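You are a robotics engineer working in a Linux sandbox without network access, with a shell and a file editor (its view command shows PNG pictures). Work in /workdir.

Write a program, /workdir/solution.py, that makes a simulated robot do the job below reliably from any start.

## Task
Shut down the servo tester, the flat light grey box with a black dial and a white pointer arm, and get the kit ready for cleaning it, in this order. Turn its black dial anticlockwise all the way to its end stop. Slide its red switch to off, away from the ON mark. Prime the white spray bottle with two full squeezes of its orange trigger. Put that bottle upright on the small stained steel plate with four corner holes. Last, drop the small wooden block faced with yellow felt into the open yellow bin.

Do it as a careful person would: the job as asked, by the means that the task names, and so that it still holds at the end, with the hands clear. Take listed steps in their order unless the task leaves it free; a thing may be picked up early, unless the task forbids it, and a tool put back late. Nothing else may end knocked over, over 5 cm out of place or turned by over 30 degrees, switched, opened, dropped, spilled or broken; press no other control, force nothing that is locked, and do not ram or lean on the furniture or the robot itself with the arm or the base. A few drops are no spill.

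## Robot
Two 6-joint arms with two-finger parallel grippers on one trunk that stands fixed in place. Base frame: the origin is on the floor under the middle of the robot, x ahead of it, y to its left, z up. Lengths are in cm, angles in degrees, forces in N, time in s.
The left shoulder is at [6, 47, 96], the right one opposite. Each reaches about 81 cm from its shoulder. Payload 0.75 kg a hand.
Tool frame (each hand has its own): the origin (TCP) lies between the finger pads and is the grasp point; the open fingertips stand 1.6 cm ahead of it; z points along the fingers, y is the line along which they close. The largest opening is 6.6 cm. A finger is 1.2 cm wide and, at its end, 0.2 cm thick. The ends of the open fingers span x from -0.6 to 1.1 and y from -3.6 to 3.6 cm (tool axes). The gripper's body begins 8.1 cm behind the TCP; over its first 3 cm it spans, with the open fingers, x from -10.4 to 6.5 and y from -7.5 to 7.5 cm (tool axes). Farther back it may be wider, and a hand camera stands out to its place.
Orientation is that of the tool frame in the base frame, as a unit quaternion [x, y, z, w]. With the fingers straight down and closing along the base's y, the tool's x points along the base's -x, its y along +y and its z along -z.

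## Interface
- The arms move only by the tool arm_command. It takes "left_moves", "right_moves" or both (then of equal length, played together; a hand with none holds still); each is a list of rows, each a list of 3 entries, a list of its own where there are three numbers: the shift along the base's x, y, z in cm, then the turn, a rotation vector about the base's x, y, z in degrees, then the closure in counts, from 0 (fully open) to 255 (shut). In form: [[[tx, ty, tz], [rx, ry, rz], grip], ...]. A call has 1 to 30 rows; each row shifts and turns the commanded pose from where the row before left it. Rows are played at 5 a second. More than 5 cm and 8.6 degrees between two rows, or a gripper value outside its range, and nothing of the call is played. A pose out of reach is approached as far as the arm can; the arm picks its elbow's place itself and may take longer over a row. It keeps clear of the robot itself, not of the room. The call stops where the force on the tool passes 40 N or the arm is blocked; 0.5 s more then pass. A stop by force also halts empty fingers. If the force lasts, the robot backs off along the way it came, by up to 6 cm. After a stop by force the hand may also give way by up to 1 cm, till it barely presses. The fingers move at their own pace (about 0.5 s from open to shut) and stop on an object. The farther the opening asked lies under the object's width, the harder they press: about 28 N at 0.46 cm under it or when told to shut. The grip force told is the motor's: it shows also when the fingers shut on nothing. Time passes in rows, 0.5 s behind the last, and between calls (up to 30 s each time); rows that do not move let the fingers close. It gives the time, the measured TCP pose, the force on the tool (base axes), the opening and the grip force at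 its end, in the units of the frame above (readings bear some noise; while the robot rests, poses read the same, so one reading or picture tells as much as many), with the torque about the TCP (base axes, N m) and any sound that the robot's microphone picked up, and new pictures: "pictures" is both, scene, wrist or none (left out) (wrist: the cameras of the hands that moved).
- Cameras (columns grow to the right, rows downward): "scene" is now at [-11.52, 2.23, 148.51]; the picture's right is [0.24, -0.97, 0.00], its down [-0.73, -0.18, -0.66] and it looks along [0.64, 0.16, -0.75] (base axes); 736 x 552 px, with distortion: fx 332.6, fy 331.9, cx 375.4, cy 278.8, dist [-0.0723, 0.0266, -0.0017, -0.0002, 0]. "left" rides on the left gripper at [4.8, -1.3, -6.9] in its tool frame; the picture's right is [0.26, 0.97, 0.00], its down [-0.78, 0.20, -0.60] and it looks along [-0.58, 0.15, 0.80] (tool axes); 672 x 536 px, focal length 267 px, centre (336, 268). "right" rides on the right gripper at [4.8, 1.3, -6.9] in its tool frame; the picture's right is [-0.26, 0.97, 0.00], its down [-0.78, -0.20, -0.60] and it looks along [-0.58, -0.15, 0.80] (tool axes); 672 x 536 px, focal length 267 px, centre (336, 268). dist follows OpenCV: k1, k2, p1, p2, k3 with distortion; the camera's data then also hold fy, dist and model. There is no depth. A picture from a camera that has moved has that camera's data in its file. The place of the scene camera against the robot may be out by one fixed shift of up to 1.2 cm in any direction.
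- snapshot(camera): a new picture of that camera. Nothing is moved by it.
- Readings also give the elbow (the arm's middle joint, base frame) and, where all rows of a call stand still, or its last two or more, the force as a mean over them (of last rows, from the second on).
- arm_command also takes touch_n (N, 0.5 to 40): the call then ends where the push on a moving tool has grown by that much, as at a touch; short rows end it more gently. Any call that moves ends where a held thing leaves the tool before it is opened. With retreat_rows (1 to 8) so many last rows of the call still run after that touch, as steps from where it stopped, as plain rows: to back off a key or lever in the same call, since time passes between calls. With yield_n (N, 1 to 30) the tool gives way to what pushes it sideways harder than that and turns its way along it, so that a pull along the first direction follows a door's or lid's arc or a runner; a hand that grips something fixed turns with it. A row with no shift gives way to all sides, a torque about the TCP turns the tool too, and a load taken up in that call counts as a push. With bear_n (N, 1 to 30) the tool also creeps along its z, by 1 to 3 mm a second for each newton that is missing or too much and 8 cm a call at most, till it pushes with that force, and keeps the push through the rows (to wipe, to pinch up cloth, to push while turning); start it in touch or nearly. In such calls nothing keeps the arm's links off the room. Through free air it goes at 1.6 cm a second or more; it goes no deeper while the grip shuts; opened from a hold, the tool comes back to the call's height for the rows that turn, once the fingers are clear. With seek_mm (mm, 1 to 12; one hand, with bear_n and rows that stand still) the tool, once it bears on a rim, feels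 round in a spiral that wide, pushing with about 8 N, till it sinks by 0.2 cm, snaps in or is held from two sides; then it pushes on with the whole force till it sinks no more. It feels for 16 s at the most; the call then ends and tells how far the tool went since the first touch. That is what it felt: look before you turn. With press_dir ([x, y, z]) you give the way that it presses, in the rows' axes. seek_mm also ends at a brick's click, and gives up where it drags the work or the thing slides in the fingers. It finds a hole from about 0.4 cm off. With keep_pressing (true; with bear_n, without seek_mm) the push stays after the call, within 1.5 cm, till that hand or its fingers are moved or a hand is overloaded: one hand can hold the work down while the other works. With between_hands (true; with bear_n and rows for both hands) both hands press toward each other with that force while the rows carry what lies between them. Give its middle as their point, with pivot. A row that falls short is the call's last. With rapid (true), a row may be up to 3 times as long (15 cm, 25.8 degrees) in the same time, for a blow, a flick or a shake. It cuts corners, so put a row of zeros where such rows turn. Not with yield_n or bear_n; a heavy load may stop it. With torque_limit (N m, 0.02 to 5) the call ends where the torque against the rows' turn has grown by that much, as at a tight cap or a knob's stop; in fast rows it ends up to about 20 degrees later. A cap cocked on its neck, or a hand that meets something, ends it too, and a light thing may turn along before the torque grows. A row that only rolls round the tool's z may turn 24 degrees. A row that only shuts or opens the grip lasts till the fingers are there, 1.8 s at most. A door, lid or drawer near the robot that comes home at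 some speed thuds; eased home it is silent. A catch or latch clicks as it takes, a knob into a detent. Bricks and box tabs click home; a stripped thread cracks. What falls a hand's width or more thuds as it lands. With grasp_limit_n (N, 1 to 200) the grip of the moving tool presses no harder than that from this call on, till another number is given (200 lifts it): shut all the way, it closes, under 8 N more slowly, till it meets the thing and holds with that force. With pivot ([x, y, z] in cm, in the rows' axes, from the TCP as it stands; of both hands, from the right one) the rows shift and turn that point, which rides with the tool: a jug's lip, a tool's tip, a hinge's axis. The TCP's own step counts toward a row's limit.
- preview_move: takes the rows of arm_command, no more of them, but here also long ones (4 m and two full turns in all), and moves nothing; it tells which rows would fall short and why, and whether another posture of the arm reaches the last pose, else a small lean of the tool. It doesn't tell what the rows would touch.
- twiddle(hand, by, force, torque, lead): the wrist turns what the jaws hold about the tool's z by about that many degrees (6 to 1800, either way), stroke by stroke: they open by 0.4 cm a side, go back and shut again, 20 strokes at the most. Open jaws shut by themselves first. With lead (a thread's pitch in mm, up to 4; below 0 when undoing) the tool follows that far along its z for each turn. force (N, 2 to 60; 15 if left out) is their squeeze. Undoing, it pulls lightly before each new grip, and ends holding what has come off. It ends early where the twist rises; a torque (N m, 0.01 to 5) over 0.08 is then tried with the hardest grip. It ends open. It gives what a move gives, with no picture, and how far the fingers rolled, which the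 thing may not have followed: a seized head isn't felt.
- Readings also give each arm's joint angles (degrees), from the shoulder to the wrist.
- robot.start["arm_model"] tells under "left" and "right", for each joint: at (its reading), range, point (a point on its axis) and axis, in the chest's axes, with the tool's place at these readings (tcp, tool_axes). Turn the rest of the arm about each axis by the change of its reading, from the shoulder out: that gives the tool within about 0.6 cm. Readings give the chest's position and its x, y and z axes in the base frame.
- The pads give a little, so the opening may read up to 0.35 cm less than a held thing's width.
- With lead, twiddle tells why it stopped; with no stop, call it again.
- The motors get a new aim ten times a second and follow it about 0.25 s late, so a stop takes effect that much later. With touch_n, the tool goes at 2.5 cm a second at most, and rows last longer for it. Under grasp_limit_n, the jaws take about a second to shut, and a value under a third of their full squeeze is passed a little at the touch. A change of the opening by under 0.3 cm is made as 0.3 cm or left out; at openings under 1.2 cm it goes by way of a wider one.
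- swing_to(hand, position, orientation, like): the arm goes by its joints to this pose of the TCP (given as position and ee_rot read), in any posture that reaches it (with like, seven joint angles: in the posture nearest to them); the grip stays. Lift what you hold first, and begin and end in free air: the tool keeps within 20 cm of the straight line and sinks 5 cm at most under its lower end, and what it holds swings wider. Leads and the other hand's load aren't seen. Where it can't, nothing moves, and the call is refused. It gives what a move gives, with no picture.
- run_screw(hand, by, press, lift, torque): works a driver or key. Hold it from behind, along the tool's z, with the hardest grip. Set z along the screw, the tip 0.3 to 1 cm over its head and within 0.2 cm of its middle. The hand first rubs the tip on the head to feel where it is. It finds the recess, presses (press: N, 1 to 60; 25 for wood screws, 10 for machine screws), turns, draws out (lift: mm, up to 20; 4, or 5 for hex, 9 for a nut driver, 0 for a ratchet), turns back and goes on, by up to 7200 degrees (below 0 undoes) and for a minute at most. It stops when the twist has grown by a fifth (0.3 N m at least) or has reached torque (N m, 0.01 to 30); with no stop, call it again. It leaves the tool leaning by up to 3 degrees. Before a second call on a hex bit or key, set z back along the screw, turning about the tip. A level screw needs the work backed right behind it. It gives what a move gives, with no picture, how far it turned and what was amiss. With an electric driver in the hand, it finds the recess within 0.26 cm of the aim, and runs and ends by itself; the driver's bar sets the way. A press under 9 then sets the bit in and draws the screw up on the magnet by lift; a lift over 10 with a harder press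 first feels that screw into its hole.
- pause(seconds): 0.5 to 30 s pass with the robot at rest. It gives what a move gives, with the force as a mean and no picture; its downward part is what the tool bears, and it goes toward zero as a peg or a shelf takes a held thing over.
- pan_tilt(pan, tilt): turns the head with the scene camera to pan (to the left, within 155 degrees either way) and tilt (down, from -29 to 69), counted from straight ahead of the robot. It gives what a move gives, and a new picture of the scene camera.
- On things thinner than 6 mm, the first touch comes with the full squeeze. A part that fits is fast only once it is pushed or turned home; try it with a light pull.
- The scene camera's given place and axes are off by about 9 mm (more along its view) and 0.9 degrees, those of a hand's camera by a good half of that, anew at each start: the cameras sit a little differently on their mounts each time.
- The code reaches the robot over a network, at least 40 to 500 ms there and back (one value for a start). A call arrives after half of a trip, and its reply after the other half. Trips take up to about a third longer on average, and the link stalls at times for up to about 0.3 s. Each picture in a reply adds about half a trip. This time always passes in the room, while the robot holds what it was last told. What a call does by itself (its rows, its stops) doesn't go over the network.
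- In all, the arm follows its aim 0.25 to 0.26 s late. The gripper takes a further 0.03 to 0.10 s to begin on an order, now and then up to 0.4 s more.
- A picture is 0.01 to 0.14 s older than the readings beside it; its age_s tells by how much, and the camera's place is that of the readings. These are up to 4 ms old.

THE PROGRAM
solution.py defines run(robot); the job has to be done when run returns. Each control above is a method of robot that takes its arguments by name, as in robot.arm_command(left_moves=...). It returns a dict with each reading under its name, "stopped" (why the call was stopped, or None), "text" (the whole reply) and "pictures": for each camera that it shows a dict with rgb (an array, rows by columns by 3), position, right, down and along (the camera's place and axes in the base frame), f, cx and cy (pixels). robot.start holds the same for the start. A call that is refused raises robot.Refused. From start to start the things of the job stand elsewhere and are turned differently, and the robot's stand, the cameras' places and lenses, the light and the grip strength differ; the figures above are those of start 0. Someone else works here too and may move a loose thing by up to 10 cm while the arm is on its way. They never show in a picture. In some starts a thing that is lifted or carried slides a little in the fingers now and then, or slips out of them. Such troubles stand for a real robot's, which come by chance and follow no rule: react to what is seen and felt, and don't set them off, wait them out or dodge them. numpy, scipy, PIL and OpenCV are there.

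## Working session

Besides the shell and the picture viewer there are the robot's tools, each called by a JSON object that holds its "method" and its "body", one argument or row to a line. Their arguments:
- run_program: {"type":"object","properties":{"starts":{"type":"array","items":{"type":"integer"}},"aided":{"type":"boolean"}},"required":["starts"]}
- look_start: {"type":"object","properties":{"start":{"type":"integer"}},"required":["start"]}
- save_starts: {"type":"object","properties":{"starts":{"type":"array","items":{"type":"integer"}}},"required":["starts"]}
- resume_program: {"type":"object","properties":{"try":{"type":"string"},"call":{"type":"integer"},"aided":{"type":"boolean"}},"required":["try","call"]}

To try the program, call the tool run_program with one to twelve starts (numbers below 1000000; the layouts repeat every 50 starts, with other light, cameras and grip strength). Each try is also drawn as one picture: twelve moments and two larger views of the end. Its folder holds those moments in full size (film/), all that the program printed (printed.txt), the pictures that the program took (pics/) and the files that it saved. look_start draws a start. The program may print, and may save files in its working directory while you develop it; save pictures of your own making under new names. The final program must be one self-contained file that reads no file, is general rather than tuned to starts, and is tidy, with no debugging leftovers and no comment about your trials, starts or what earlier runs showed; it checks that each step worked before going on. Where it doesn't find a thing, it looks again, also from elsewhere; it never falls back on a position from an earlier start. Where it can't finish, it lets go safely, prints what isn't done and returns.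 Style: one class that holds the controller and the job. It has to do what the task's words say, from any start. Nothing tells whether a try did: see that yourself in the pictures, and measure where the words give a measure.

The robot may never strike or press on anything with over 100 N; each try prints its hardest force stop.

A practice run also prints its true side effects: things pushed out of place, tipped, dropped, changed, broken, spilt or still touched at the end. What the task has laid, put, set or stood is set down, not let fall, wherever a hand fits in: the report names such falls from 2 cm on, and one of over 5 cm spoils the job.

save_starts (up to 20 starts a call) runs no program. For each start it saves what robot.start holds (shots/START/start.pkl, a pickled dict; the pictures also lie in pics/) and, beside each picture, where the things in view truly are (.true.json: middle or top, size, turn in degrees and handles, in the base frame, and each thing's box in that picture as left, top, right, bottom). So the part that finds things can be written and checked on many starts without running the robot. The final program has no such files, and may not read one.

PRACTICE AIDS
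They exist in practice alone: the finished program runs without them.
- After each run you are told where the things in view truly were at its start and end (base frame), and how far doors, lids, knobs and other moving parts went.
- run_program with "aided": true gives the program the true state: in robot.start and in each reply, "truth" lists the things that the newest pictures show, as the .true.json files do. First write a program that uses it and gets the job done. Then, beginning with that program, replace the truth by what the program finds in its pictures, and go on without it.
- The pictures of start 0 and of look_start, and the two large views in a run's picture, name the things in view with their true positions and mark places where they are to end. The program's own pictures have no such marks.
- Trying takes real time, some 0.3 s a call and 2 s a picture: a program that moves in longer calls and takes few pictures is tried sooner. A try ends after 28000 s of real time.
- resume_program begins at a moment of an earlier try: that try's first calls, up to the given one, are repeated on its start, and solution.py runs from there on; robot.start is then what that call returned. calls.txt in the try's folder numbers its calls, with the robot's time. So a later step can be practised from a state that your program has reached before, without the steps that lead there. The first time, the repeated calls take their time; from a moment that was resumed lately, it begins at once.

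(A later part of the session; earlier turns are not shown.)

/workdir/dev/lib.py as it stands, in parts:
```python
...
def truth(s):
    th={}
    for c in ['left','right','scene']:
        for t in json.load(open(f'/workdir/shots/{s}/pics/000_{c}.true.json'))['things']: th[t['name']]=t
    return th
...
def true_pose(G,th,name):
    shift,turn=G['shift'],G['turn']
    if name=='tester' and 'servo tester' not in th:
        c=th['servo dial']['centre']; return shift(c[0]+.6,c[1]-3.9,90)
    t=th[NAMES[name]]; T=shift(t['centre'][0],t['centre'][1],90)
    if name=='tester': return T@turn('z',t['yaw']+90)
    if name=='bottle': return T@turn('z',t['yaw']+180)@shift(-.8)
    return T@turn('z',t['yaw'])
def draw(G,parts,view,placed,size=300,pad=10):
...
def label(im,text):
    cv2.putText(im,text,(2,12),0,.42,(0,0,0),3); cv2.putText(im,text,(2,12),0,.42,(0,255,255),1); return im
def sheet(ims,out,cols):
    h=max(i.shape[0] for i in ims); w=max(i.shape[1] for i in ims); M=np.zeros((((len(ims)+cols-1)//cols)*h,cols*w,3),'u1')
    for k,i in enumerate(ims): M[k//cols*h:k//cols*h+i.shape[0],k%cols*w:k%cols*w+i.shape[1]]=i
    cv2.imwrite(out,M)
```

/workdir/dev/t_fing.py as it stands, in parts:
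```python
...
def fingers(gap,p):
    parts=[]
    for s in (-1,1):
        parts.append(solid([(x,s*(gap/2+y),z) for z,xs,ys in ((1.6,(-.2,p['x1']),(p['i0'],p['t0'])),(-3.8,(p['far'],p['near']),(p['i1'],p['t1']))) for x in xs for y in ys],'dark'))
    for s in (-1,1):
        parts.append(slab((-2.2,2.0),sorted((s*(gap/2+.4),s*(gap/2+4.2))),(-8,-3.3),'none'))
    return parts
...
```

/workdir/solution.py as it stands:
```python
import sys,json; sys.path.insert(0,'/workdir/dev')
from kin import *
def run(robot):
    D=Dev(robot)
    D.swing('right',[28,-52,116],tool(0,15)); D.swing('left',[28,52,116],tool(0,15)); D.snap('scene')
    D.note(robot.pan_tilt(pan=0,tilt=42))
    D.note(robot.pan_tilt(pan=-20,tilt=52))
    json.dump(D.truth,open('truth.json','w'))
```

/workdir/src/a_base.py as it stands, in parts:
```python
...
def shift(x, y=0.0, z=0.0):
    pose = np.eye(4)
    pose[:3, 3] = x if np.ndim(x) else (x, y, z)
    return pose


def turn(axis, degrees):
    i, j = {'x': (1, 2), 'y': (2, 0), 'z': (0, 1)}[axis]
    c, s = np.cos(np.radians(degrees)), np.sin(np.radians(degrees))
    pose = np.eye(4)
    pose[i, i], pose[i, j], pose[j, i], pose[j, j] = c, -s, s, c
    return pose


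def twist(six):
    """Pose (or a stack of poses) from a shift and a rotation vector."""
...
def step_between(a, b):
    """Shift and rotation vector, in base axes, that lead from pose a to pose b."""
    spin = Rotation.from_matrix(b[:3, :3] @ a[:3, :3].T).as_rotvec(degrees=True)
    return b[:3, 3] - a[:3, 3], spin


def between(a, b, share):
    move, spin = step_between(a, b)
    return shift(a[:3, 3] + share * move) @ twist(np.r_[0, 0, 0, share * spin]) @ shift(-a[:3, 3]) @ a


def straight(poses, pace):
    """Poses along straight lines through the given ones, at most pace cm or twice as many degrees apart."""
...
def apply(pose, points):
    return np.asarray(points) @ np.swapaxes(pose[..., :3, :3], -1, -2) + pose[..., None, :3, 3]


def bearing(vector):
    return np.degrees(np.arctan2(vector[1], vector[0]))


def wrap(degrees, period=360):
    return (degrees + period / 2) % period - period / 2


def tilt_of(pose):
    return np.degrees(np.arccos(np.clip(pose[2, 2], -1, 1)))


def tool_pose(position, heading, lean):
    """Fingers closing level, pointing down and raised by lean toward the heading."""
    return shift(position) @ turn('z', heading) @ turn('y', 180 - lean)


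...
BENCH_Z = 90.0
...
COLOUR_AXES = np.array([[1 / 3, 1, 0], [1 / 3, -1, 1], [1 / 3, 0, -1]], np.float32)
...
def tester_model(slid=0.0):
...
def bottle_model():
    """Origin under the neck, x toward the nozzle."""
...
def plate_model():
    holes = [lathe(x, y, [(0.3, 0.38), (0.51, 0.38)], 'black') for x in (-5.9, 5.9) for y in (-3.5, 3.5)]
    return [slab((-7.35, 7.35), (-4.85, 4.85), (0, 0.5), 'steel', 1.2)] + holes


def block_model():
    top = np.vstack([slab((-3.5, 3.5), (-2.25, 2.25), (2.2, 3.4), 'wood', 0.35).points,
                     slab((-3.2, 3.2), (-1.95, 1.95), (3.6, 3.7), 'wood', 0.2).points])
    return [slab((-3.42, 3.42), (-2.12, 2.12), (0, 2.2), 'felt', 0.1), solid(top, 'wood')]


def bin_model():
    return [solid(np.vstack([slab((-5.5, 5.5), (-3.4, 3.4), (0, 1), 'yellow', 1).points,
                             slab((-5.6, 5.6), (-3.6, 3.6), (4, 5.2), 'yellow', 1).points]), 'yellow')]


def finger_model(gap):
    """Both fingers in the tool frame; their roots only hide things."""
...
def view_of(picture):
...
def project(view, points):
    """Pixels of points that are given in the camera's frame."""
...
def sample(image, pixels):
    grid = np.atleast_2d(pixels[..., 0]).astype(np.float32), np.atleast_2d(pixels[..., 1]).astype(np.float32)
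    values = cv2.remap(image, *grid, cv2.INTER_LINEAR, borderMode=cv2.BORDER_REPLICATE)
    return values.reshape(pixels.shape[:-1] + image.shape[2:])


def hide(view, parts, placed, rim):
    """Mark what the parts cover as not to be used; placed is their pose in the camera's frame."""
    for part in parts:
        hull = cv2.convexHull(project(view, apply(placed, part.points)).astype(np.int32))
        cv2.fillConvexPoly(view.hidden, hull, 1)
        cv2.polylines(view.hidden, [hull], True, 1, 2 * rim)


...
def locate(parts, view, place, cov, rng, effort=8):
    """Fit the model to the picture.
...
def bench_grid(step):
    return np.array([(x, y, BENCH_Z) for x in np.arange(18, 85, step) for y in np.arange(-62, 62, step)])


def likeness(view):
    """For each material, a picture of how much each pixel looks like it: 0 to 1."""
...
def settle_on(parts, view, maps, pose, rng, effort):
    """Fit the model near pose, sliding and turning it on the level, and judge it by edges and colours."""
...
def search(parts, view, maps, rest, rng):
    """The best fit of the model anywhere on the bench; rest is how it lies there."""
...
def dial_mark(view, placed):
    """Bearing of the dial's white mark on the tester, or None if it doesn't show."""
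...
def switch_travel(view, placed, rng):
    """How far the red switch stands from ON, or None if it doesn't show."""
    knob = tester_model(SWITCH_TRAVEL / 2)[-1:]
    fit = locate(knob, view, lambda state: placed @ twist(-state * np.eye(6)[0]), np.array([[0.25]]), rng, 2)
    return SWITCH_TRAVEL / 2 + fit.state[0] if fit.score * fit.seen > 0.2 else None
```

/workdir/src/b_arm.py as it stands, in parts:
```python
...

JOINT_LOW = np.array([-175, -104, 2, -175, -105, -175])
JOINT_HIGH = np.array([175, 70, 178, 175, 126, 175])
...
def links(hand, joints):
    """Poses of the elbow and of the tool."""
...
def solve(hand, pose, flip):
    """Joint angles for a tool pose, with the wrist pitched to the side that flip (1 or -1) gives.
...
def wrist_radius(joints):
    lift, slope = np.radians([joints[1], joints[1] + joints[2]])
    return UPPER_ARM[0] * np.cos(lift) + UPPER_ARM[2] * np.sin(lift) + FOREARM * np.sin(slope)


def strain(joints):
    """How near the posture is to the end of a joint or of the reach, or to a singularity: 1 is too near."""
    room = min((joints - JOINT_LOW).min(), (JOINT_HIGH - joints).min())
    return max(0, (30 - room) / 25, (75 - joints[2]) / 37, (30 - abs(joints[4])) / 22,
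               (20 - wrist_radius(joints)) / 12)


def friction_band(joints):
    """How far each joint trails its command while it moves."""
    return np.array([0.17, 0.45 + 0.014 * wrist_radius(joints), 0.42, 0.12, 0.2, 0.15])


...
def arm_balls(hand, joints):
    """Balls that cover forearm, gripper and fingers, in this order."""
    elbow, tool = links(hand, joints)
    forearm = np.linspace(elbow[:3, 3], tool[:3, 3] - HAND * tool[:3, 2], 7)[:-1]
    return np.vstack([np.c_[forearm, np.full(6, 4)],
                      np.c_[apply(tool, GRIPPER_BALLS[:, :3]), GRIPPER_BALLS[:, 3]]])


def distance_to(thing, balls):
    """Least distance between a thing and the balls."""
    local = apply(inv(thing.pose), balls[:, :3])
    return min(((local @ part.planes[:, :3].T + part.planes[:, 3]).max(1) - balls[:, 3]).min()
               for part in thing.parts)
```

```bash
cd /workdir; cat > src/c_job.py <<'EOF'
# ---------------------------------------------------------------- the job

STANDOFF = 12
PARK = (28, 52, 119)
DIAL_STOP = 60
SWITCH_TOP = 4.0
PLATE_TOP, BIN_RIM = 0.5, 5.2
TRIGGER_OPEN, TRIGGER_SHUT, TRIGGER_Z = 1.48, 0.8, 16.0
NECK_Z, BLOCK_GRIP_Z = 14.7, 2.7
ATTEMPTS = 6

# Expected errors: of a thing found from afar, of the hand against its readings, and their growth in a move.
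THING_DOUBT = np.array([2, 2, 0.2, 0.3, 0.3, 7])
HAND_DOUBT = np.array([0.2, 0.2, 0.2, 2.5, 2.5, 2.5])
GROWING_DOUBT = np.array([0.15, 0.15, 0.02, 0.1, 0.1, 1, 0.1, 0.1, 0.1, 0.6, 0.6, 0.6])


def grasp_at(point, heading, lean, depth, roll=0):
    """Tool pose that has the point in the middle of the pads, depth ahead of the TCP."""
    return tool_pose(point, heading, lean) @ turn('z', roll) @ shift(-0.28, 0, -depth)


def about(point, pose):
    return shift(point) @ pose @ shift(-np.asarray(point))


def raised(pose, height):
    return shift(0, 0, height) @ pose


def backed(pose, distance):
    return pose @ shift(0, 0, -distance)


def option(cost, grasp, *stations):
    """A way to work on a thing: the tool's pose on it, and the poses that this frame then passes."""
    return Record(cost=cost, grasp=grasp, stations=stations)


def new_thing(name, parts, sure, rests=()):
    """sure is the merit from which a find is trusted; rests are other ways in which the thing can lie."""
    return Record(name=name, parts=parts, sure=sure, rests=[np.eye(4), *rests], pose=None, merit=0.0)


class Job:
    """Controller of both arms and the steps of the job. A RuntimeError is a setback: the step starts anew."""

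    def __init__(self, robot):
        self.robot = robot
        self.rng = np.random.default_rng(0)
        self.hands = [Record(name=name, side=side, opening=OPEN_GAP, slack=np.zeros(6), skew=np.eye(4),
                             mount_score=0.0, load=None, engaged=False)
                      for name, side in (('right', 1), ('left', -1))]
        self.read(robot.start)
        for hand in self.hands:
            hand.mount = hand.given_mount = inv(hand.pose) @ view_of(robot.start['pictures'][hand.name]).pose
        self.bottle = new_thing('bottle', bottle_model(), 0.18)
        self.block = new_thing('block', block_model(), 0.33)
        self.bin = new_thing('bin', bin_model(), 0.3)
        self.tester = new_thing('tester', tester_model(), 0.17)
        self.plate = new_thing('plate', plate_model(), 0.17)
        self.things = [self.bottle, self.block, self.bin, self.tester, self.plate]
        self.drift = np.zeros(3)
        self.landmark = None
        self.doubt = None
        self.bench = None
        self.squeezes = 0

    def run(self):
        steps = [('turn the dial to its stop', self.turn_dial),
                 ('slide the switch to off', self.switch_off),
                 ('prime the bottle', self.prime_bottle),
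                 ('put the bottle on the plate', self.place_bottle),
                 ('drop the block into the bin', self.drop_block)]
        for number, (name, step) in enumerate(steps):
            if not self.attempt(name, step):
                print('Not done:', '; '.join(name for name, _ in steps[number:]))
                return
        print('All done.')

    def attempt(self, name, step):
        """Run a step until it reports that its result holds; the hands end clear in any case."""
        for _ in range(ATTEMPTS):
            try:
                self.withdraw()
                if step():
                    break
            except (RuntimeError, self.robot.Refused) as setback:
                print(f'Setback ({name}): {setback}')
        else:
            step = None
        try:
            self.withdraw()
        except (RuntimeError, self.robot.Refused) as setback:
            print(f'Setback (withdrawing): {setback}')
        return step is not None

    # ------------------------------------------------------------ moving

    def read(self, reply):
        for hand in self.hands:
            hand.pose = shift(np.array(reply[hand.name + '_position']))
            hand.pose[:3, :3] = Rotation.from_quat(reply[hand.name + '_ee_rot']).as_matrix()
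            hand.joints = np.delete(reply[hand.name + '_joint angles'], 2)
            hand.gap = reply[hand.name + '_finger_gap']

    def call(self, control, **arguments):
        reply = control(**arguments)
        self.read(reply)
        if reply['stopped']:
            raise RuntimeError(reply['stopped'])
        return reply

    def play(self, hand, aims, openings, **options):
        """Send the steps between the aims as rows; gives the text of the replies."""
        rows = []
        for (a, b), opening in zip(pairwise(aims), openings):
            move, spin = step_between(a, b)
            count = int(max(norm(move) / 4.8, norm(spin) / 8.4)) + 1
            closure = int(np.clip(255 * (1 - opening / OPEN_GAP), 0, 255))
            rows += [[(move / count).tolist(), (spin / count).tolist(), closure]] * count
        return ' '.join(self.call(self.robot.arm_command, **{hand.name + '_moves': rows[i:i + 30]}, **options)['text']
                        for i in range(0, len(rows), 30))

    def grip(self, hand, opening, force=200):
        hand.opening = opening
        self.play(hand, [hand.pose] * 2, [opening], grasp_limit_n=force)

    def move(self, hand, *goals, pace=2.0, openings=None):
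        """Lead the tool straight through the goals, allowing for the sag and friction of the joints."""
        flip = np.sign(hand.joints[4]) or 1
        path = straight([hand.pose] + [goal @ inv(hand.skew) for goal in goals], pace)
        postures = np.array([solve(hand, pose, flip) for pose in path])
        if abs(np.diff(postures, axis=0)).max() > 40 or joint_room(postures[1:]) < 0:
            raise RuntimeError('the arm cannot follow this line')
        aims = []
        for joints, change in zip(postures, np.diff(postures, axis=0, prepend=postures[:1])):
            band = friction_band(joints)
            hand.slack = np.clip(hand.slack + 12 * change, -band, band)
            aims.append(links(hand, joints + sag(joints) + hand.slack)[1])
        text = self.play(hand, aims, openings or [hand.opening] * len(path))
        hand.opening = openings[-1] if openings else hand.opening
        reached = solve(hand, hand.pose, flip)
        stuck = abs(reached - postures[0]) < 0.1
        hand.slack = np.clip(hand.slack + stuck * (postures[-1] - reached), -band, band)
        return text

    def settle(self, hand, goal, tolerance=0.12):
        for _ in range(4):
            miss, spin = step_between(hand.pose @ hand.skew, goal)
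            if norm(miss) < tolerance and norm(spin) < 1:
                return
            self.move(hand, goal)
        if norm(step_between(hand.pose @ hand.skew, goal)[0]) > tolerance + 0.4:
            raise RuntimeError('the hand does not get to its place')

    def swing(self, hand, joints):
        pose = links(hand, joints)[1]
        self.call(self.robot.swing_to, hand=hand.name, position=pose[:3, 3].tolist(),
                  orientation=Rotation.from_matrix(pose[:3, :3]).as_quat().tolist(),
                  like=np.insert(joints, 2, 0).tolist())
        band = friction_band(joints)
        hand.slack = np.clip(joints - hand.joints - sag(joints), -band, band)

    def travel(self, hand, goal):
        """Go through free air to a posture, by a way round if the direct one comes too near anything."""
        def room(joints):
            balls = arm_balls(hand, joints)
            return min(self.distance(balls, self.things), (balls[:, 2] - balls[:, 3]).min() - BENCH_Z - 3,
                       wrist_radius(joints) - 4, joint_room(joints))

        def way(via):
            return np.vstack([np.linspace(start, via, 9), np.linspace(via, goal, 9)[1:]])

        start = hand.joints
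        middle, shares = (start + goal) / 2, np.linspace(0, 1, 17)
        wanted = np.minimum(6, np.minimum(room(start) + 15 * shares, room(goal) + 15 * shares[::-1])) - 1
        best, best_lack = None, np.inf
        for spread in np.linspace(0, 35, 60):
            postures = way(middle + spread * (self.rng.standard_normal(6) - (0, 0.5, 0, 0, 0, 0)))
            lack = max(need - room(joints) for need, joints in zip(wanted, postures))
            if lack < best_lack:
                best, best_lack = postures, lack
            if lack <= 0:
                break
        if best_lack > 2:
            raise RuntimeError('no free way')
        for number, joints in enumerate(best):
            far = abs(joints - hand.joints).max() > (8 if number == 8 and spread else 40)
            if number == 16 or far and abs(joints[4]) > 15:
                self.swing(hand, joints)

    def park(self, hand):
        goal = solve(hand, tool_pose(np.multiply(PARK, (1, -hand.side, 1)), 0, 15), 1)
        if abs(goal - hand.joints).max() > 8:
            self.travel(hand, goal)

    def set_down(self, hand, goal):
        """Lower what the hand holds to the goal, and on until it is borne."""
        for depth in (0.6, 1.2, 1.8):
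            self.move(hand, raised(goal, -depth), pace=0.5)
            if (hand.pose @ hand.skew)[2, 3] > goal[2, 3] - depth + 0.2:
                break

    def release(self, hand, opening):
        self.grip(hand, opening)
        hand.load = None

    def back_out(self, hand):
        """Draw the fingers straight back, as far as the arm can."""
        pose, flip = hand.pose @ hand.skew, np.sign(hand.joints[4]) or 1
        for distance in np.arange(STANDOFF, 0, -1.5):
            postures = np.array([solve(hand, backed(hand.pose, back), flip) for back in np.linspace(0, distance, 7)])
            if joint_room(postures[1:]) > 1 and abs(np.diff(postures, axis=0)).max() < 35:
                self.move(hand, backed(pose, 2), backed(pose, distance))
                break
        hand.engaged = False

    def withdraw(self):
        """Let go safely of whatever is held and take both hands out of the way."""
        for hand in self.hands:
            if hand.load:
                if hand.gap > 1:
                    pose = hand.pose @ hand.skew
                    self.set_down(hand, raised(pose, hand.load.height - pose[2, 3]))
                self.release(hand, hand.load.opening)
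            elif hand.engaged and hand.opening < hand.gap - 0.3:
                self.grip(hand, hand.gap + 1.5)
            if hand.engaged:
                self.back_out(hand)
            self.park(hand)

    # ------------------------------------------------------------ seeing

    def picture(self, camera):
        return view_of(self.robot.snapshot(camera=camera)['pictures'][camera])

    def scene_view(self):
        view = self.picture('scene')
        view.pose = shift(self.drift) @ view.pose
        for hand in self.hands:
            balls = arm_balls(hand, hand.joints)
            centres = apply(inv(view.pose), balls[:, :3])
            for pixel, radius in zip(project(view, centres), (balls[:, 3] + 1) * view.focus[0] / centres[:, 2]):
                if radius > 0:
                    cv2.circle(view.hidden, pixel.astype(int).tolist(), int(radius), 1, -1)
        return view

    def hand_view(self, hand):
        """A picture of the hand's camera, placed by all that is known, with the fingers masked."""
        view = self.picture(hand.name)
        hand.pose = view.pose @ inv(hand.given_mount)
        if hand.mount_score < 0.8 and hand.gap > OPEN_GAP - 0.2:
            fit = locate(finger_model(hand.gap), view, lambda state: inv(hand.given_mount @ twist(state)),
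                         np.diag([0.4, 0.4, 0.4, 0.5, 0.5, 0.5]) ** 2, self.rng, 16)
            if fit.score > hand.mount_score:
                hand.mount, hand.mount_score = hand.given_mount @ twist(fit.state), fit.score
        view.pose = hand.pose @ hand.skew @ hand.mount
        hide(view, finger_model(hand.gap), inv(hand.mount), 7)
        if hand.load:
            hide(view, hand.load.thing.parts, inv(hand.load.grasp @ hand.mount), 12)
        return view

    def views(self):
        """The scene from the head, then the bench from each hand in turn."""
        for pan, tilt in ((0, 45), (-20, 36)):
            if abs(np.subtract(self.head, (pan, tilt))).max() > 2:
                self.head = self.call(self.robot.pan_tilt, pan=pan, tilt=tilt)['head pan, tilt']
            yield self.scene_view()
        for (x, y, heading), hand in product(((34, 16, 15), (44, 30, 60)), self.hands):
            self.travel(hand, solve(hand, tool_pose((x, -y * hand.side, 120), heading * hand.side, 20), 1))
            self.grip(hand, OPEN_GAP)
            view = self.hand_view(hand)
            self.park(hand)
            yield view

    def find(self, thing, view, maps):
        """Look for the thing where it last was, else everywhere."""
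        fits = [] if thing.pose is None else [settle_on(thing.parts, view, maps, thing.pose, self.rng, 4)]
        for rest in thing.rests:
            if not any(fit.merit > 1.2 * thing.sure for fit in fits):
                fits.append(search(thing.parts, view, maps, rest, self.rng))
        fit = max(fits, key=lambda fit: fit.merit)
        if fit.merit > max(thing.merit, 0.6 * thing.sure):
            thing.pose, thing.merit = fit.pose, fit.merit
            hide(view, thing.parts, inv(view.pose) @ thing.pose, 1)

    def survey(self, *needed):
        """Find all things anew, looking from further places while a needed one is in doubt."""
        for thing in self.things:
            thing.merit = 0.0
        for number, view in enumerate(self.views()):
            maps = likeness(view)
            for thing in self.things:
                if thing.merit < thing.sure:
                    self.find(thing, view, maps)
            if number == 0:
                self.bench = Record(view=view, likeness=maps['bench'])
                self.use_landmark()
            if all(thing.merit >= thing.sure for thing in needed):
                break
        for thing in needed:
            if not thing.merit:
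                raise RuntimeError(f'the {thing.name} is not to be seen')

    def use_landmark(self):
        """Learn the scene camera's error from a thing that a hand has just seen from near."""
        if self.landmark and self.landmark.thing.merit:
            error = self.landmark.position - self.landmark.thing.pose[:3, 3]
            if norm(error) < 7:
                self.correct_scene(error)
        self.landmark = None

    def correct_scene(self, error, but=None):
        correction = shift(error[0], error[1])
        self.drift = self.drift + correction[:3, 3]
        self.bench.view.pose = correction @ self.bench.view.pose
        for thing in self.things:
            if thing is not but and thing.pose is not None:
                thing.pose = correction @ thing.pose

    def look(self, hand, thing, loose=None):
        """Fit the thing in the hand's picture, and with it the hand's skew against its readings.

        loose gives how far the thing may have moved since the last look. Gives the picture, truly placed.
        """
        view = self.hand_view(hand)
        if loose is not None:
            self.doubt[:6, :6] += np.diag(np.square(loose))

        def place(state):
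            camera = hand.pose @ hand.skew @ twist(state[..., 6:]) @ hand.mount
            return inv(camera) @ thing.pose @ twist(state[..., :6])

        fit = locate(thing.parts, view, place, self.doubt, self.rng, 12)
        if fit.score < 0.3 or fit.seen < 0.15:
            raise RuntimeError(f'the {thing.name} is not where it was')
        thing.pose, hand.skew = thing.pose @ twist(fit.state[:6]), hand.skew @ twist(fit.state[6:])
        self.doubt = fit.cov + np.diag(GROWING_DOUBT ** 2)
        view.pose = hand.pose @ hand.skew @ hand.mount
        return view

    def first_look(self, hand, thing):
        """Sight a thing known only from the scene picture, and put the other things right by it."""
        before = thing.pose[:3, 3]
        self.doubt = np.diag(np.r_[THING_DOUBT, HAND_DOUBT] ** 2)
        self.doubt[:3, :3] = thing.pose[:3, :3].T @ self.doubt[:3, :3] @ thing.pose[:3, :3]
        self.doubt[3:6, 3:6] = thing.pose[:3, :3].T @ self.doubt[3:6, 3:6] @ thing.pose[:3, :3]
        view = self.look(hand, thing)
        error = thing.pose[:3, 3] - before
        if norm(error) > 3.5:
            self.landmark = Record(thing=thing, position=thing.pose[:3, 3])
            raise RuntimeError(f'the {thing.name} is {norm(error):.0f} cm from where it seemed to be')
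        self.correct_scene(error, but=thing)
        return view

    # ------------------------------------------------------------ planning

    @staticmethod
    def distance(balls, things):
        return min((distance_to(thing, balls) for thing in things if thing.pose is not None), default=np.inf)

    def clearance(self, hand, postures, thing):
        """Least distance of the arm to the bench and to all things but the one that it works on."""
        balls = np.vstack([arm_balls(hand, joints) for joints in postures])
        body = np.vstack([arm_balls(hand, joints)[:-FINGER_BALLS] for joints in postures])
        others = [other for other in self.things if other is not thing]
        tall = [other for other in others if other is self.bottle]
        return min(self.distance(body, others), self.distance(balls, tall), (body[:, 2] - body[:, 3]).min() - BENCH_Z)

    def plan(self, thing, options, hands=None):
        """The best of the options, with the hand and postures for it, or None if none is feasible."""
        plans = []
        for choice in options:
            first, last = thing.pose @ choice.grasp, (choice.stations or [thing.pose])[-1] @ choice.grasp
            poses = [backed(first, STANDOFF), first, *(station @ choice.grasp for station in choice.stations),
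                     backed(last, 8)]
            for hand, flip in product(hands or self.hands, (1, -1)):
                worst = 0
                for pose in poses:
                    worst = max(worst, strain(solve(hand, pose, flip)))
                    if worst > 1:
                        break
                else:
                    plans.append(Record(cost=choice.cost + 2 * worst ** 3, hand=hand, flip=flip, poses=poses,
                                        thing=thing, grasp=choice.grasp, stations=choice.stations))
        best = None
        for plan in sorted(plans, key=lambda plan: plan.cost):
            if best and plan.cost >= best.cost:
                break
            postures = np.array([solve(plan.hand, pose, plan.flip) for pose in straight(plan.poses, 5)])
            if max(map(strain, postures)) > 1 or abs(np.diff(postures, axis=0)).max() > 50:
                continue
            room = self.clearance(plan.hand, postures, thing)
            plan.cost += 0.1 * max(0, 6 - room) ** 2
            plan.start = postures[0]
            if room > 2 and not (best and plan.cost >= best.cost):
                best = plan
        return best

    def approach(self, plan, opening, stops=(7, 3.5)):
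        """Bring the open fingers round the thing, steering by the hand's camera."""
        hand, thing = plan.hand, plan.thing
        self.grip(hand, OPEN_GAP)
        self.travel(hand, plan.start)
        hand.skew = np.eye(4)
        self.first_look(hand, thing)
        hand.opening, hand.engaged = opening, True
        self.settle(hand, backed(thing.pose @ plan.grasp, STANDOFF - 1), 0.6)
        for distance in stops:
            self.settle(hand, backed(thing.pose @ plan.grasp, distance), 0.3)
            view = self.look(hand, thing)
        return view

    def close_in(self, plan):
        for distance in (2.2, 0):
            self.settle(plan.hand, backed(plan.thing.pose @ plan.grasp, distance))

    def pinch(self, hand, force, least, most):
        self.grip(hand, 0, force)
        self.call(self.robot.pause, seconds=0.5)
        if not least < hand.gap < most:
            raise RuntimeError(f'the fingers shut to {hand.gap:.1f} cm, which is not what they should hold')
EOF
cat > src/d_steps.py <<'EOF'
    # ------------------------------------------------------------ carrying

    def bottle_options(self, goals):
        """Ways to take the bottle by its neck, clear of the trigger, to one of the goals (cost, pose)."""
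        start = self.bottle.pose
        for heading, lean, (cost, goal) in product(range(-70, 71, 20), (60, 75, 88), goals):
            grasp = grasp_at((0, 0, NECK_Z), heading, lean, 0.2)
            if all(abs(bearing((pose @ grasp)[:2, 2])) < 115 for pose in (start, goal)):
                yield option(cost + abs(lean - 80) / 40, grasp, raised(start, 2), raised(goal, 2), goal)
        for heading, (cost, goal) in product((110, 135, 160, 180, -160, -135, -110), goals):
            grasp = grasp_at((0, 0, NECK_Z - 0.2), heading, 90, 0.2)
            if all(abs(bearing((pose @ grasp)[:2, 2])) < 115 for pose in (start, goal)) and heading == 180:
                yield option(cost + 1, grasp, raised(start, 2), raised(goal, 2), goal)

    def block_options(self, goals):
        """Ways to take the block from above, across its width, to one of the goals (cost, pose)."""
        start = self.block.pose
        for side, skew, lean, (cost, goal) in product((0, 180), (0, -14, 14), (0, 15, 30, 45), goals):
            grasp = grasp_at((0, 0, BLOCK_GRIP_Z), side + skew, lean, 0.6)
            yield option(cost + abs(skew) / 20 + lean / 60, grasp, raised(start, 8),
                         raised(goal, start[2, 3] + 8 - goal[2, 3]), goal)

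    def plate_goals(self):
        centre, own = self.plate.pose[:3, 3], bearing(self.bottle.pose[:2, 0])
        for change in range(-120, 121, 20):
            across = abs(wrap(own + change - bearing(self.plate.pose[:2, 0]), 180))
            yield (abs(change) / 150 + across / 150,
                   shift(centre[0], centre[1], BENCH_Z + PLATE_TOP) @ turn('z', own + change))

    def bin_goals(self):
        grip_point = (0, 0, BLOCK_GRIP_Z)
        for side, skew, tip in product((0, 180), (0, -10, 10), (0, -14, 14, -28, 28)):
            height = BIN_RIM + 1.3 - BLOCK_GRIP_Z + 2.7 * abs(np.sin(np.radians(tip)))
            yield (abs(skew) / 20 + abs(tip) / 20, self.bin.pose @ shift(0, 0, height) @ turn('z', side + skew)
                   @ about((0, 0, 1.85), turn('x', tip)))

    def pick_up(self, plan, opening, force, least, most):
        """Grasp the thing and lift it to the plan's first station; gives the tool's pose on the thing."""
        hand, thing = plan.hand, plan.thing
        self.approach(plan, opening)
        self.close_in(plan)
        self.pinch(hand, force, least, most)
        pose = hand.pose @ hand.skew
        hand.load = Record(thing=thing, grasp=inv(thing.pose) @ pose, height=pose[2, 3], opening=opening,
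                           width=hand.gap)
        self.carry(hand, raised(thing.pose, plan.stations[0][2, 3] - plan.start_pose[2, 3]))

    def carry(self, hand, *stations):
        """Move what the hand holds through the stations, and see that it is still held."""
        load = hand.load
        try:
            self.move(hand, *(station @ load.grasp for station in stations), pace=1.5)
        finally:
            load.thing.pose = hand.pose @ hand.skew @ inv(load.grasp)
        if hand.gap < load.width - 1:
            raise RuntimeError(f'the {load.thing.name} has slipped out')

    def route(self, hand, goal, destination):
        """Stations that take what the hand holds to the goal, clear of all things but its destination."""
        thing, start = hand.load.thing, hand.load.thing.pose
        points = np.vstack([part.points for part in thing.parts])
        others = [other for other in self.things if other not in (thing, destination, self.plate)]
        way = goal[:3, 3] - start[:3, 3]
        side = np.cross(way, (0, 0, 1)) / max(norm(way[:2]), 1e-3)
        flip, routes = np.sign(hand.joints[4]), []
        for height, aside in product((0, 3, 5.5), (0, -4, 4, -8, 8, -13, 13)):
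            stations = [raised(pose, height) for pose in (start, shift(aside * side) @ between(start, goal, 0.5), goal)]
            path = straight([start, *stations, goal], 3)
            postures = np.array([solve(hand, pose @ hand.load.grasp @ inv(hand.skew), flip) for pose in path])
            if joint_room(postures) > 2 and abs(np.diff(postures, axis=0)).max() < 40:
                corners = np.vstack([apply(pose, points) for pose in path])
                room = min(self.distance(np.c_[corners, np.zeros(len(corners))], others),
                           self.clearance(hand, postures, thing))
                routes.append((height / 2 + abs(aside) / 10 + max(0, 3 - room) ** 2, stations))
        if not routes:
            raise RuntimeError('no way to carry it there')
        return [*min(routes, key=lambda route: route[0])[1], goal]

    def free_spots(self, thing, wish):
        """Places on the bare bench with room all round, those nearest to the wished place first."""
        grid = bench_grid(3)
        disc = np.array([(x, y, 0) for x, y in product(np.arange(-7, 7.1, 1.4), repeat=2) if np.hypot(x, y) < 7.2])
        view = self.bench.view
        bare = sample(self.bench.likeness, project(view, apply(inv(view.pose), grid[:, None] + disc))) > 0.1
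        others = [other for other in self.things if other is not thing]
        spots = grid[bare.mean(1) > 0.95]
        return [spot for spot in spots[np.argsort(norm(spots[:, :2] - wish, axis=1))]
                if self.distance(np.array([[*spot, 8]]), others) > 0 and norm(spot - thing.pose[:3, 3]) > 4]

    def relocate(self, thing, wish, suits):
        """Move the bottle or the block to a free place, from where suits() finds a plan for what comes next."""
        start, tried = thing.pose, 0
        options = self.bottle_options if thing is self.bottle else self.block_options
        for spot in self.free_spots(thing, wish)[:24:2]:
            for change in (0, -35, 35, -70, 70):
                goal = shift(spot) @ turn('z', bearing(start[:2, 0]) + change)
                plan = self.plan(thing, options([(0, goal)]))
                thing.pose = goal
                good = plan and suits()
                thing.pose = start
                if good:
                    return self.transfer(plan, None)
        raise RuntimeError(f'no place to move the {thing.name} to')

    def transfer(self, plan, destination):
        """Pick the thing up and set it down at the plan's last station, which goes with its destination."""
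        hand, thing = plan.hand, plan.thing
        anchor = destination.pose if destination else None
        if thing is self.bottle:
            self.pick_up(plan, 4.8, 200, 2, 3.3)
        else:
            self.pick_up(plan, OPEN_GAP, 25, 3.9, 4.9)
        goal = plan.stations[-1]
        self.carry(hand, *self.route(hand, raised(goal, thing.pose[2, 3] - BENCH_Z), destination))
        self.settle(hand, raised(goal, 1.2) @ hand.load.grasp, 0.3)
        self.set_down(hand, goal @ hand.load.grasp)
        self.release(hand, hand.load.opening)
        thing.pose = goal
        self.back_out(hand)

    # ------------------------------------------------------------ the steps
    # A step gives True once it has seen its result, and else is run again.

    def tester_plan(self, options):
        """Plan work on the tester; if the bottle stands in the way, move that aside and give None."""
        self.survey(self.tester, self.bottle)
        plan = self.plan(self.tester, options())
        if not plan:
            self.relocate(self.bottle, self.tester.pose[:2, 3] + (-3, 28), lambda: self.plan(self.tester, options()))
        return plan

    def dial_options(self):
        for heading, lean, stroke in product(range(-180, 180, 15), (0, 12, 24, 36), (105, 55)):
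            yield option(lean / 50 + (stroke < 100), grasp_at(DIAL, heading, lean, 0.75),
                         *(self.tester.pose @ about(DIAL, turn('z', share * stroke)) for share in (0.5, 1)))

    def turn_dial(self):
        plan = self.tester_plan(self.dial_options)
        if not plan:
            return False
        hand, tester = plan.hand, self.tester
        view = self.approach(plan, 4.2)
        mark = dial_mark(view, inv(view.pose) @ tester.pose)
        stroke = bearing((inv(plan.start_pose) @ plan.stations[-1])[:2, 0])
        if mark is not None:
            stroke = min(stroke, max(wrap(DIAL_STOP - mark), 0) + 20)
        self.close_in(plan)
        self.pinch(hand, 8, 1.7, 2.7)
        held = inv(tester.pose) @ hand.pose @ hand.skew
        self.move(hand, *(tester.pose @ about(DIAL, turn('z', angle)) @ held for angle in np.linspace(0, stroke, 19)[1:]),
                  pace=4)
        self.grip(hand, 4.2)
        self.move(hand, backed(hand.pose @ hand.skew, 4))
        self.grip(hand, OPEN_GAP)
        self.doubt[6:, 6:] += np.diag(HAND_DOUBT ** 2)
        view = self.look(hand, tester, (0.5, 0.5, 0, 0, 0, 4))
        mark = dial_mark(view, inv(view.pose) @ tester.pose)
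        return mark is not None and abs(mark - DIAL_STOP) < 5

    def switch_options(self):
        knob = np.r_[SWITCH_ON[:2], SWITCH_TOP]
        for heading, lean in product(range(-180, 180, 15), (0, 12, 24, 36)):
            depth = 1.6 - (0.38 - 0.5 * np.sin(np.radians(lean))) / np.cos(np.radians(lean))
            yield option(lean / 50 + abs(wrap(heading, 90)) / 30, grasp_at(knob, heading, lean, depth),
                         self.tester.pose @ shift(-SWITCH_TRAVEL))

    def switch_off(self):
        plan = self.tester_plan(self.switch_options)
        if not plan:
            return False
        hand, tester = plan.hand, self.tester
        view = self.approach(plan, 3.2)
        slid = switch_travel(view, inv(view.pose) @ tester.pose, self.rng) or 0.0
        if slid < 0.85 * SWITCH_TRAVEL:
            plan.grasp = shift(-slid) @ plan.grasp
            self.close_in(plan)
            self.pinch(hand, 15, 0.7, 2.1)
            held = inv(tester.pose) @ hand.pose @ hand.skew
            self.move(hand, tester.pose @ shift(slid - SWITCH_TRAVEL - 0.4) @ held, pace=0.3)
            self.grip(hand, 3.2)
            self.move(hand, backed(hand.pose @ hand.skew, 4))
        self.grip(hand, OPEN_GAP)
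        tester.parts = tester_model(SWITCH_TRAVEL)
        view = self.look(hand, tester, (0.5, 0.5, 0, 0, 0, 4))
        slid = switch_travel(view, inv(view.pose) @ tester.pose, self.rng) or 0.0
        tester.parts = tester_model(slid)
        return slid > 0.85 * SWITCH_TRAVEL

    def trigger_options(self):
        for side, lean in product((-90, 90), (55, 65, 75, 88)):
            grasp = grasp_at((TRIGGER_OPEN, 0, TRIGGER_Z), side, lean, 0.4)
            if abs(bearing((self.bottle.pose @ grasp)[:2, 2])) < 115:
                yield option(abs(lean - 80) / 30, grasp)

    def prime_bottle(self):
        bottle = self.bottle
        self.survey(bottle)
        plan = self.plan(bottle, self.trigger_options())
        if not plan:
            self.relocate(bottle, (46, -5), lambda: self.plan(bottle, self.trigger_options()))
            return False
        hand = plan.hand
        self.approach(plan, OPEN_GAP)
        self.close_in(plan)
        while self.squeezes < 2:
            start = hand.pose @ hand.skew
            back = bottle.pose[:3, 0] * (TRIGGER_SHUT - TRIGGER_OPEN)
            stages = [shift(share * back) @ start for share in (0.1, 0.5, 1, 1, 1)]
            heard = self.move(hand, *stages, openings=[5.7, 5.1, 4.4, 0, 0])
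            full = 'click' in heard or 3.9 < hand.gap < 4.75
            self.squeezes += full
            self.move(hand, *stages[1::-1], start, openings=[5.1, 5.7, OPEN_GAP])
            self.look(hand, bottle, (0.4, 0.4, 0.1, 1.5, 1.5, 4))
            self.settle(hand, bottle.pose @ plan.grasp, 0.2)
            if not full:
                raise RuntimeError('the trigger did not go all the way')
        return True

    def on_plate(self):
        offset = (inv(self.plate.pose) @ self.bottle.pose)[:2, 3]
        return (abs(offset) < (2.5, 1.5)).all()

    def sight(self, thing):
        """Measure from near where a low thing lies."""
        plan = self.plan(thing, [option(lean / 50, grasp_at((0, 0, 0), heading, lean, 0) @ shift(0, 0, -4))
                                 for heading, lean in product(range(0, 360, 30), (0, 20, 40))])
        if plan:
            self.grip(plan.hand, OPEN_GAP)
            self.travel(plan.hand, plan.start)
            plan.hand.skew = np.eye(4)
            self.first_look(plan.hand, thing)
            self.park(plan.hand)

    def place_bottle(self):
        bottle, plate = self.bottle, self.plate
        self.survey(bottle, plate)
        if self.on_plate():
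            return True
        self.sight(plate)
        plan = self.plan(bottle, self.bottle_options(list(self.plate_goals())))
        if plan:
            self.transfer(plan, plate)
        else:
            self.relocate(bottle, (plate.pose[0, 3] - 8, -4),
                          lambda: self.plan(bottle, self.bottle_options(list(self.plate_goals()))))
        return False

    def drop_block(self):
        block, box = self.block, self.bin
        self.survey(block, box, self.bottle)
        plan = self.plan(block, self.block_options(list(self.bin_goals())))
        if not plan:
            self.relocate(block, (box.pose[0, 3] - 10, 14),
                          lambda: self.plan(block, self.block_options(list(self.bin_goals()))))
            return False
        hand, in_bin = plan.hand, inv(box.pose) @ plan.stations[-1]
        self.pick_up(plan, OPEN_GAP, 25, 3.9, 4.9)
        self.carry(hand, *self.route(hand, raised(box.pose @ in_bin, 5), box))
        self.first_look(hand, box)
        self.settle(hand, raised(box.pose @ in_bin, 2.5) @ hand.load.grasp, 0.25)
        self.look(hand, box)
        self.settle(hand, box.pose @ in_bin @ hand.load.grasp, 0.25)
        self.release(hand, 5.8)
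        self.move(hand, raised(hand.pose @ hand.skew, 4))
        self.grip(hand, OPEN_GAP)
        block.pose = None
        view = self.look(hand, box, (0.5, 0.5, 0, 0, 0, 4))
        return bin_filled(view, box.pose)


def run(robot):
    Job(robot).run()
EOF
```

```text
(no output)
```

```bash
cd /workdir; cat > dev/edit.py <<'EOF'
def edit(name,*pairs):
    p=f'/workdir/src/{name}.py'; s=open(p).read()
    for a,b in zip(pairs[::2],pairs[1::2]):
        assert s.count(a)==1,(s.count(a),a)
        s=s.replace(a,b)
    open(p,'w').write(s)
def block(name,start,end,new):
    p=f'/workdir/src/{name}.py'; s=open(p).read(); assert s.count(start)==1,(s.count(start),start)
    a=s.index(start); b=s.index(end,a+1) if end else len(s)
    open(p,'w').write(s[:a]+new+s[b:])
EOF
python - <<'EOF'
import sys; sys.path.insert(0,'dev')
from edit import *
edit('b_arm','''def strain(joints):
    """How near the posture is to the end of a joint or of the reach, or to a singularity: 1 is too near."""
    room = min((joints - JOINT_LOW).min(), (JOINT_HIGH - joints).min())
    return max(0, (30 - room) / 25,''','''def joint_room(joints):
    """Degrees that are left to the nearest end of a joint, or to the stretched elbow."""
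    return min((joints - JOINT_LOW).min(), (JOINT_HIGH - joints).min())


def strain(joints):
    """How near the posture is to the end of a joint or of the reach, or to a singularity: 1 is too near."""
    return max(0, (30 - joint_room(joints)) / 23,''',
'JOINT_LOW = np.array([-175, -104, 2, -175, -105, -175])','JOINT_LOW = np.array([-175, -104, 16, -175, -105, -175])')
open('src/a_base.py','a').write('''

def bin_filled(view, placed):
    """Whether much of the bin's inside shows another colour than its yellow."""
    inside = [(x, y, 3) for x in np.linspace(-4, 4, 17) for y in np.linspace(-2, 2, 9)]
    rim = [(x, y, 4.8) for x in np.linspace(-4.5, 4.5, 19) for y in (-3.2, 3.2)]
    yellow = []
    for points in (inside, rim):
        pixels = project(view, apply(placed, points))
        yellow.append((sample(view.log, pixels) @ COLOUR_AXES[:, 2])[sample(view.hidden, pixels) == 0])
    return min(map(len, yellow)) > 10 and np.mean(yellow[0] < 0.55 * np.median(yellow[1])) > 0.3
''')
edit('c_job','ATTEMPTS = 6','ATTEMPTS = 8',
"        self.read(robot.start)\n","        self.read(robot.start)\n        self.head = robot.start['head pan, tilt']\n",
'''            if hand.load:
                if hand.gap > 1:
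                    pose = hand.pose @ hand.skew
                    self.set_down(hand, raised(pose, hand.load.height - pose[2, 3]))
                self.release(hand, hand.load.opening)
''','''            if hand.load:
                self.put_back(hand)
''',
'''        for depth in (0.6, 1.2, 1.8):
            self.move(hand, raised(goal, -depth), pace=0.5)
            if (hand.pose @ hand.skew)[2, 3] > goal[2, 3] - depth + 0.2:
                break

    def release(self, hand, opening):
        self.grip(hand, opening)
        hand.load = None
''','''        load = hand.load
        for depth in (0.6, 1.2, 1.8):
            target = raised(goal, -depth) @ load.grasp
            self.move(hand, target, pace=0.5)
            if (hand.pose @ hand.skew)[2, 3] > target[2, 3] + 0.2:
                break
        self.release(hand, load.opening)
        load.thing.pose = goal

    def release(self, hand, opening):
        self.grip(hand, opening)
        hand.load = None

    def put_back(self, hand):
        """Set what the hand holds down where it came from or, failing that, where it is."""
        load = hand.load
        origin, load.origin = load.origin, None
        if hand.gap < load.width - 1:
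            self.release(hand, load.opening)
        elif origin is None:
            self.set_down(hand, raised(load.thing.pose, load.height - load.thing.pose[2, 3]))
        else:
            self.carry(hand, *self.route(hand, raised(origin, 2)))
            self.set_down(hand, origin)
''',
'''    # ------------------------------------------------------------ planning
''','''    def look_at_load(self, hand):
        """See how the held thing now lies in the fingers."""
        load = hand.load
        view = self.picture(hand.name)
        hide(view, finger_model(hand.gap), inv(hand.mount), 7)
        fit = locate(load.thing.parts, view, lambda state: inv(hand.mount) @ twist(state) @ inv(load.grasp),
                     np.diag([0.4, 0.15, 0.4, 1.5, 6, 1.5]) ** 2, self.rng, 12)
        if fit.score > 0.3:
            load.grasp = load.grasp @ inv(twist(fit.state))

    # ------------------------------------------------------------ planning
''',
"thing=thing, grasp=choice.grasp, stations=choice.stations))","thing=thing, grasp=choice.grasp, origin=thing.pose, stations=choice.stations))")
block('d_steps','    def bottle_options','    def plate_goals','''    def bottle_options(self, goals):
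        """Ways to take the bottle by its neck, clear of the trigger, to one of the goals (cost, pose)."""
        start = self.bottle.pose
        grasps = [*product(range(-70, 71, 20), (60, 75, 88)), (180, 88)]
        for (heading, lean), (cost, goal) in product(grasps, goals):
            grasp = grasp_at((0, 0, NECK_Z), heading, lean, 0.2)
            if all(abs(bearing((pose @ grasp)[:2, 2])) < 115 for pose in (start, goal)):
                yield option(cost + abs(lean - 80) / 40 + (heading / 180) ** 2, grasp,
                             raised(start, 2), raised(goal, 2), goal)

    def block_options(self, goals):
        """Ways to take the block from above, across its width, to one of the goals (cost, pose)."""
        start = self.block.pose
        for side, lean, (cost, goal) in product((0, 180), (0, 15, 30, 45), goals):
            yield option(cost + lean / 60, grasp_at((0, 0, BLOCK_GRIP_Z), side, lean, 0.6),
                         raised(start, 8), raised(goal, 5), goal)

''')
edit('d_steps',"        grip_point = (0, 0, BLOCK_GRIP_Z)\n","")
block('d_steps','    def pick_up','    def carry','''    def pick_up(self, plan):
        """Grasp the bottle or the block and lift it clear of the bench."""
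        hand, thing = plan.hand, plan.thing
        opening, least, most = (4.8, 2, 3.3) if thing is self.bottle else (OPEN_GAP, 3.9, 4.9)
        self.approach(plan, opening)
        self.close_in(plan)
        self.pinch(hand, 200, least, most)
        hand.load = Record(thing=thing, grasp=inv(thing.pose) @ hand.pose @ hand.skew, origin=thing.pose,
                           height=thing.pose[2, 3], opening=opening, width=hand.gap)
        self.carry(hand, raised(thing.pose, 2.2))

''')
block('d_steps','    def route','    def free_spots','''    def route(self, hand, goal):
        """Stations that take what the hand holds to the goal, as low as the things on the way allow."""
        thing, start = hand.load.thing, hand.load.thing.pose
        points = np.vstack([part.points for part in thing.parts])
        others = [other for other in self.things if other not in (thing, self.plate)]
        way = goal[:3, 3] - start[:3, 3]
        side = np.cross(way, (0, 0, 1)) / max(norm(way[:2]), 1e-3)
        flip, routes = np.sign(hand.joints[4]), []
        for height, aside in product(BENCH_Z + np.array([0, 5.5, 8]), (0, -4, 4, -8, 8, -13, 13)):
            stations = [raised(pose, max(0, height - pose[2, 3]))
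                        for pose in (start, shift(aside * side) @ between(start, goal, 0.5), goal)]
            path = straight([start, *stations, goal], 3)
            postures = np.array([solve(hand, pose @ hand.load.grasp @ inv(hand.skew), flip) for pose in path])
            if joint_room(postures) > 2 and abs(np.diff(postures, axis=0)).max() < 40:
                corners = np.vstack([apply(pose, points) for pose in path])
                room = min(self.distance(np.c_[corners, np.zeros(len(corners))], others),
                           self.clearance(hand, postures, thing))
                routes.append(((height - BENCH_Z) / 3 + abs(aside) / 10 + max(0, 3 - room) ** 2, stations))
        if not routes:
            raise RuntimeError('no way to carry it there')
        return [*min(routes, key=lambda route: route[0])[1], goal]

''')
block('d_steps','    def transfer','    # ---------','''    def transfer(self, plan):
        """Pick the thing up and set it down at the plan's last station."""
        hand, goal = plan.hand, plan.stations[-1]
        self.pick_up(plan)
        self.carry(hand, *self.route(hand, raised(goal, 1.7)))
        self.look_at_load(hand)
        self.settle(hand, raised(goal, 1.2) @ hand.load.grasp, 0.3)
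        self.set_down(hand, goal)

''')
edit('d_steps',"self.transfer(plan, None)","self.transfer(plan)","self.transfer(plan, plate)","self.transfer(plan)","start, tried = thing.pose, 0","start = thing.pose",
"plan.start_pose","plan.origin",
'''        self.pick_up(plan, OPEN_GAP, 25, 3.9, 4.9)
        self.carry(hand, *self.route(hand, raised(box.pose @ in_bin, 5), box))
''','''        self.pick_up(plan)
        self.carry(hand, *self.route(hand, raised(box.pose @ in_bin, 5)))
        self.look_at_load(hand)
''',"return bin_filled(view, box.pose)","return bin_filled(view, inv(view.pose) @ box.pose)")
EOF
cat > dev/hook.py <<'EOF'


import sys, time, json, traceback
sys.path.insert(0, '/workdir/dev')
import lib
np.set_printoptions(linewidth=200, suppress=True, precision=2)
G = globals()


class Spy:
    def __init__(s, robot):
        s.r = robot; s.start = robot.start; s.Refused = robot.Refused; s.truth = {}; s.n = 0; s.note(robot.start); s.time = 0
    def note(s, r):
        for t in r.get('truth', []): s.truth[t['name']] = t
        s.time = r.get('time', getattr(s, 'time', 0))
        return r
    def __getattr__(s, name):
        def f(**k):
            s.n += 1
            r = s.note(getattr(s.r, name)(**k))
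            if 'heard' in r.get('text', ''): print('      [%d] heard' % s.n, r['text'].split('heard')[-1][:60].strip())
            if r.get('stopped'): print('      [%d] STOPPED' % s.n, r['stopped'])
            return r
        return f


class DevJob(Job):
    ims = []
    def say(s, *a): print('%5.1f [%d]' % (s.robot.time, s.robot.n), *a, flush=True)
    def err(s, thing):
        if thing.pose is None: return '-'
        try: T = lib.true_pose(G, s.robot.truth, thing.name)
        except KeyError: return '(%.1f %.1f %.1f y%.0f t%.0f)' % (*thing.pose[:3, 3], bearing(thing.pose[:2, 0]), tilt_of(thing.pose))
        e = thing.pose[:3, 3] - T[:3, 3]
        return 'err(%.1f %.1f %.1f y%.0f t%.0f)' % (*e, wrap(bearing(thing.pose[:2, 0]) - bearing(T[:2, 0]), 360 if thing.name in ('bottle', 'tester') else 180), tilt_of(thing.pose))
    def attempt(s, name, step):
        def logged():
            s.say('==', name)
            r = step(); s.say('   ->', r); return r
        return super().attempt(name, logged)
    def survey(s, *needed):
        t = time.process_time()
        try: super().survey(*needed)
        finally: s.say('survey %.1fs' % (time.process_time() - t), ' '.join('%s %.2f %s' % (t.name, t.merit, s.err(t)) for t in s.things))
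    def plan(s, thing, options, hands=None):
        t = time.process_time(); p = super().plan(thing, options, hands)
        if p:
            z = p.poses[1][:3, 2]
            s.say('plan %.1fs' % (time.process_time() - t), thing.name, p.hand.name, 'flip', p.flip, 'cost %.2f' % p.cost, 'heading %.0f lean %.0f' % (bearing(-p.poses[1][:2, 0] + z[:2]), 180 - tilt_of(p.poses[1])), p.start.round())
        else: s.say('plan', thing.name, 'none')
        return p
    def look(s, hand, thing, loose=None):
        try: return super().look(hand, thing, loose)
        finally:
            f, parts, view, place = LAST
            s.say('  look', thing.name, 'score %.2f seen %.2f' % (f.score, f.seen), s.err(thing), 'd', f.state[[0, 1, 2, 5]], 'skew', step_between(np.eye(4), hand.skew)[1].round(1), 'mount %.2f' % hand.mount_score)
            s.keep(thing.name)
    def keep(s, name):
        f, parts, view, place = LAST
        s.ims.append(lib.label(lib.draw(G, parts, view, place(f.state) if not hasattr(f, 'placed') else f.placed, 300, 25), '%d %s %.2f' % (s.robot.n, name, f.score)))
    def look_at_load(s, hand):
        super().look_at_load(hand); f = LAST[0]; s.say('  load score %.2f seen %.2f' % (f.score, f.seen), f.state); s.keep('load')
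    def close_in(s, plan):
        super().close_in(plan); m, r = step_between(plan.hand.pose @ plan.hand.skew, plan.thing.pose @ plan.grasp); s.say('  closed in, miss', m, r.round(1))
    def pinch(s, hand, *a):
        try: super().pinch(hand, *a)
        finally: s.say('  pinch gap', hand.gap)
    def move(s, hand, *goals, **k):
        r = super().move(hand, *goals, **k)
        if k.get('openings'): s.say('  squeeze gap', hand.gap)
        if k.get('pace') in (0.3, 0.5): s.say('  slow move miss', step_between(hand.pose @ hand.skew, goals[-1])[0], 'gap', hand.gap)
        return r


def _wrap(name):
    f = G[name]
    def g(*a, **k):
        r = f(*a, **k); print('        ', name, r); return r
    G[name] = g
for _n in ('dial_mark', 'switch_travel', 'bin_filled'): _wrap(_n)
_locate = locate
LAST = None
def locate(parts, view, place, cov, rng, effort=8):
    f = _locate(parts, view, place, cov, rng, effort)
    f.placed = place(f.state)
    v = Record(**vars(view))
    G['LAST'] = (f, parts, v, place)
    return f


def run(robot):
    job = DevJob(Spy(robot))
    try: job.run()
    except Exception: traceback.print_exc(file=sys.stdout); raise
    finally:
        if job.ims: lib.sheet(job.ims, 'looks.png', 6)
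        print('cpu %.0f s' % time.process_time())
EOF
cat > build.sh <<'EOF'
#!/bin/bash
cd /workdir
python - "$1" <<'PY'
import sys
r=lambda n:open(f'/workdir/src/{n}.py').read()
s=r('a_base')+'\n\n'+r('b_arm')+'\n\n'+r('c_job')+'\n'+r('d_steps')
if sys.argv[1]=='dev':
    h=open('/workdir/dev/hook.py').read()
    s+=h+"\n\n_print=print\n_log=open('log.txt','w')\ndef print(*a,**k):\n    k.pop('flush',None); k.pop('file',None); _print(*a,file=_log,flush=True,**k)\n    if str(a[0]).startswith(('Setback','Not done','All done')): _print(*a)\n"
open('/workdir/solution.py','w').write(s); compile(s,'s','exec'); print(len(s.splitlines()),'lines')
PY
EOF
chmod +x build.sh; ./build.sh dev
```

```text
1334 lines
```

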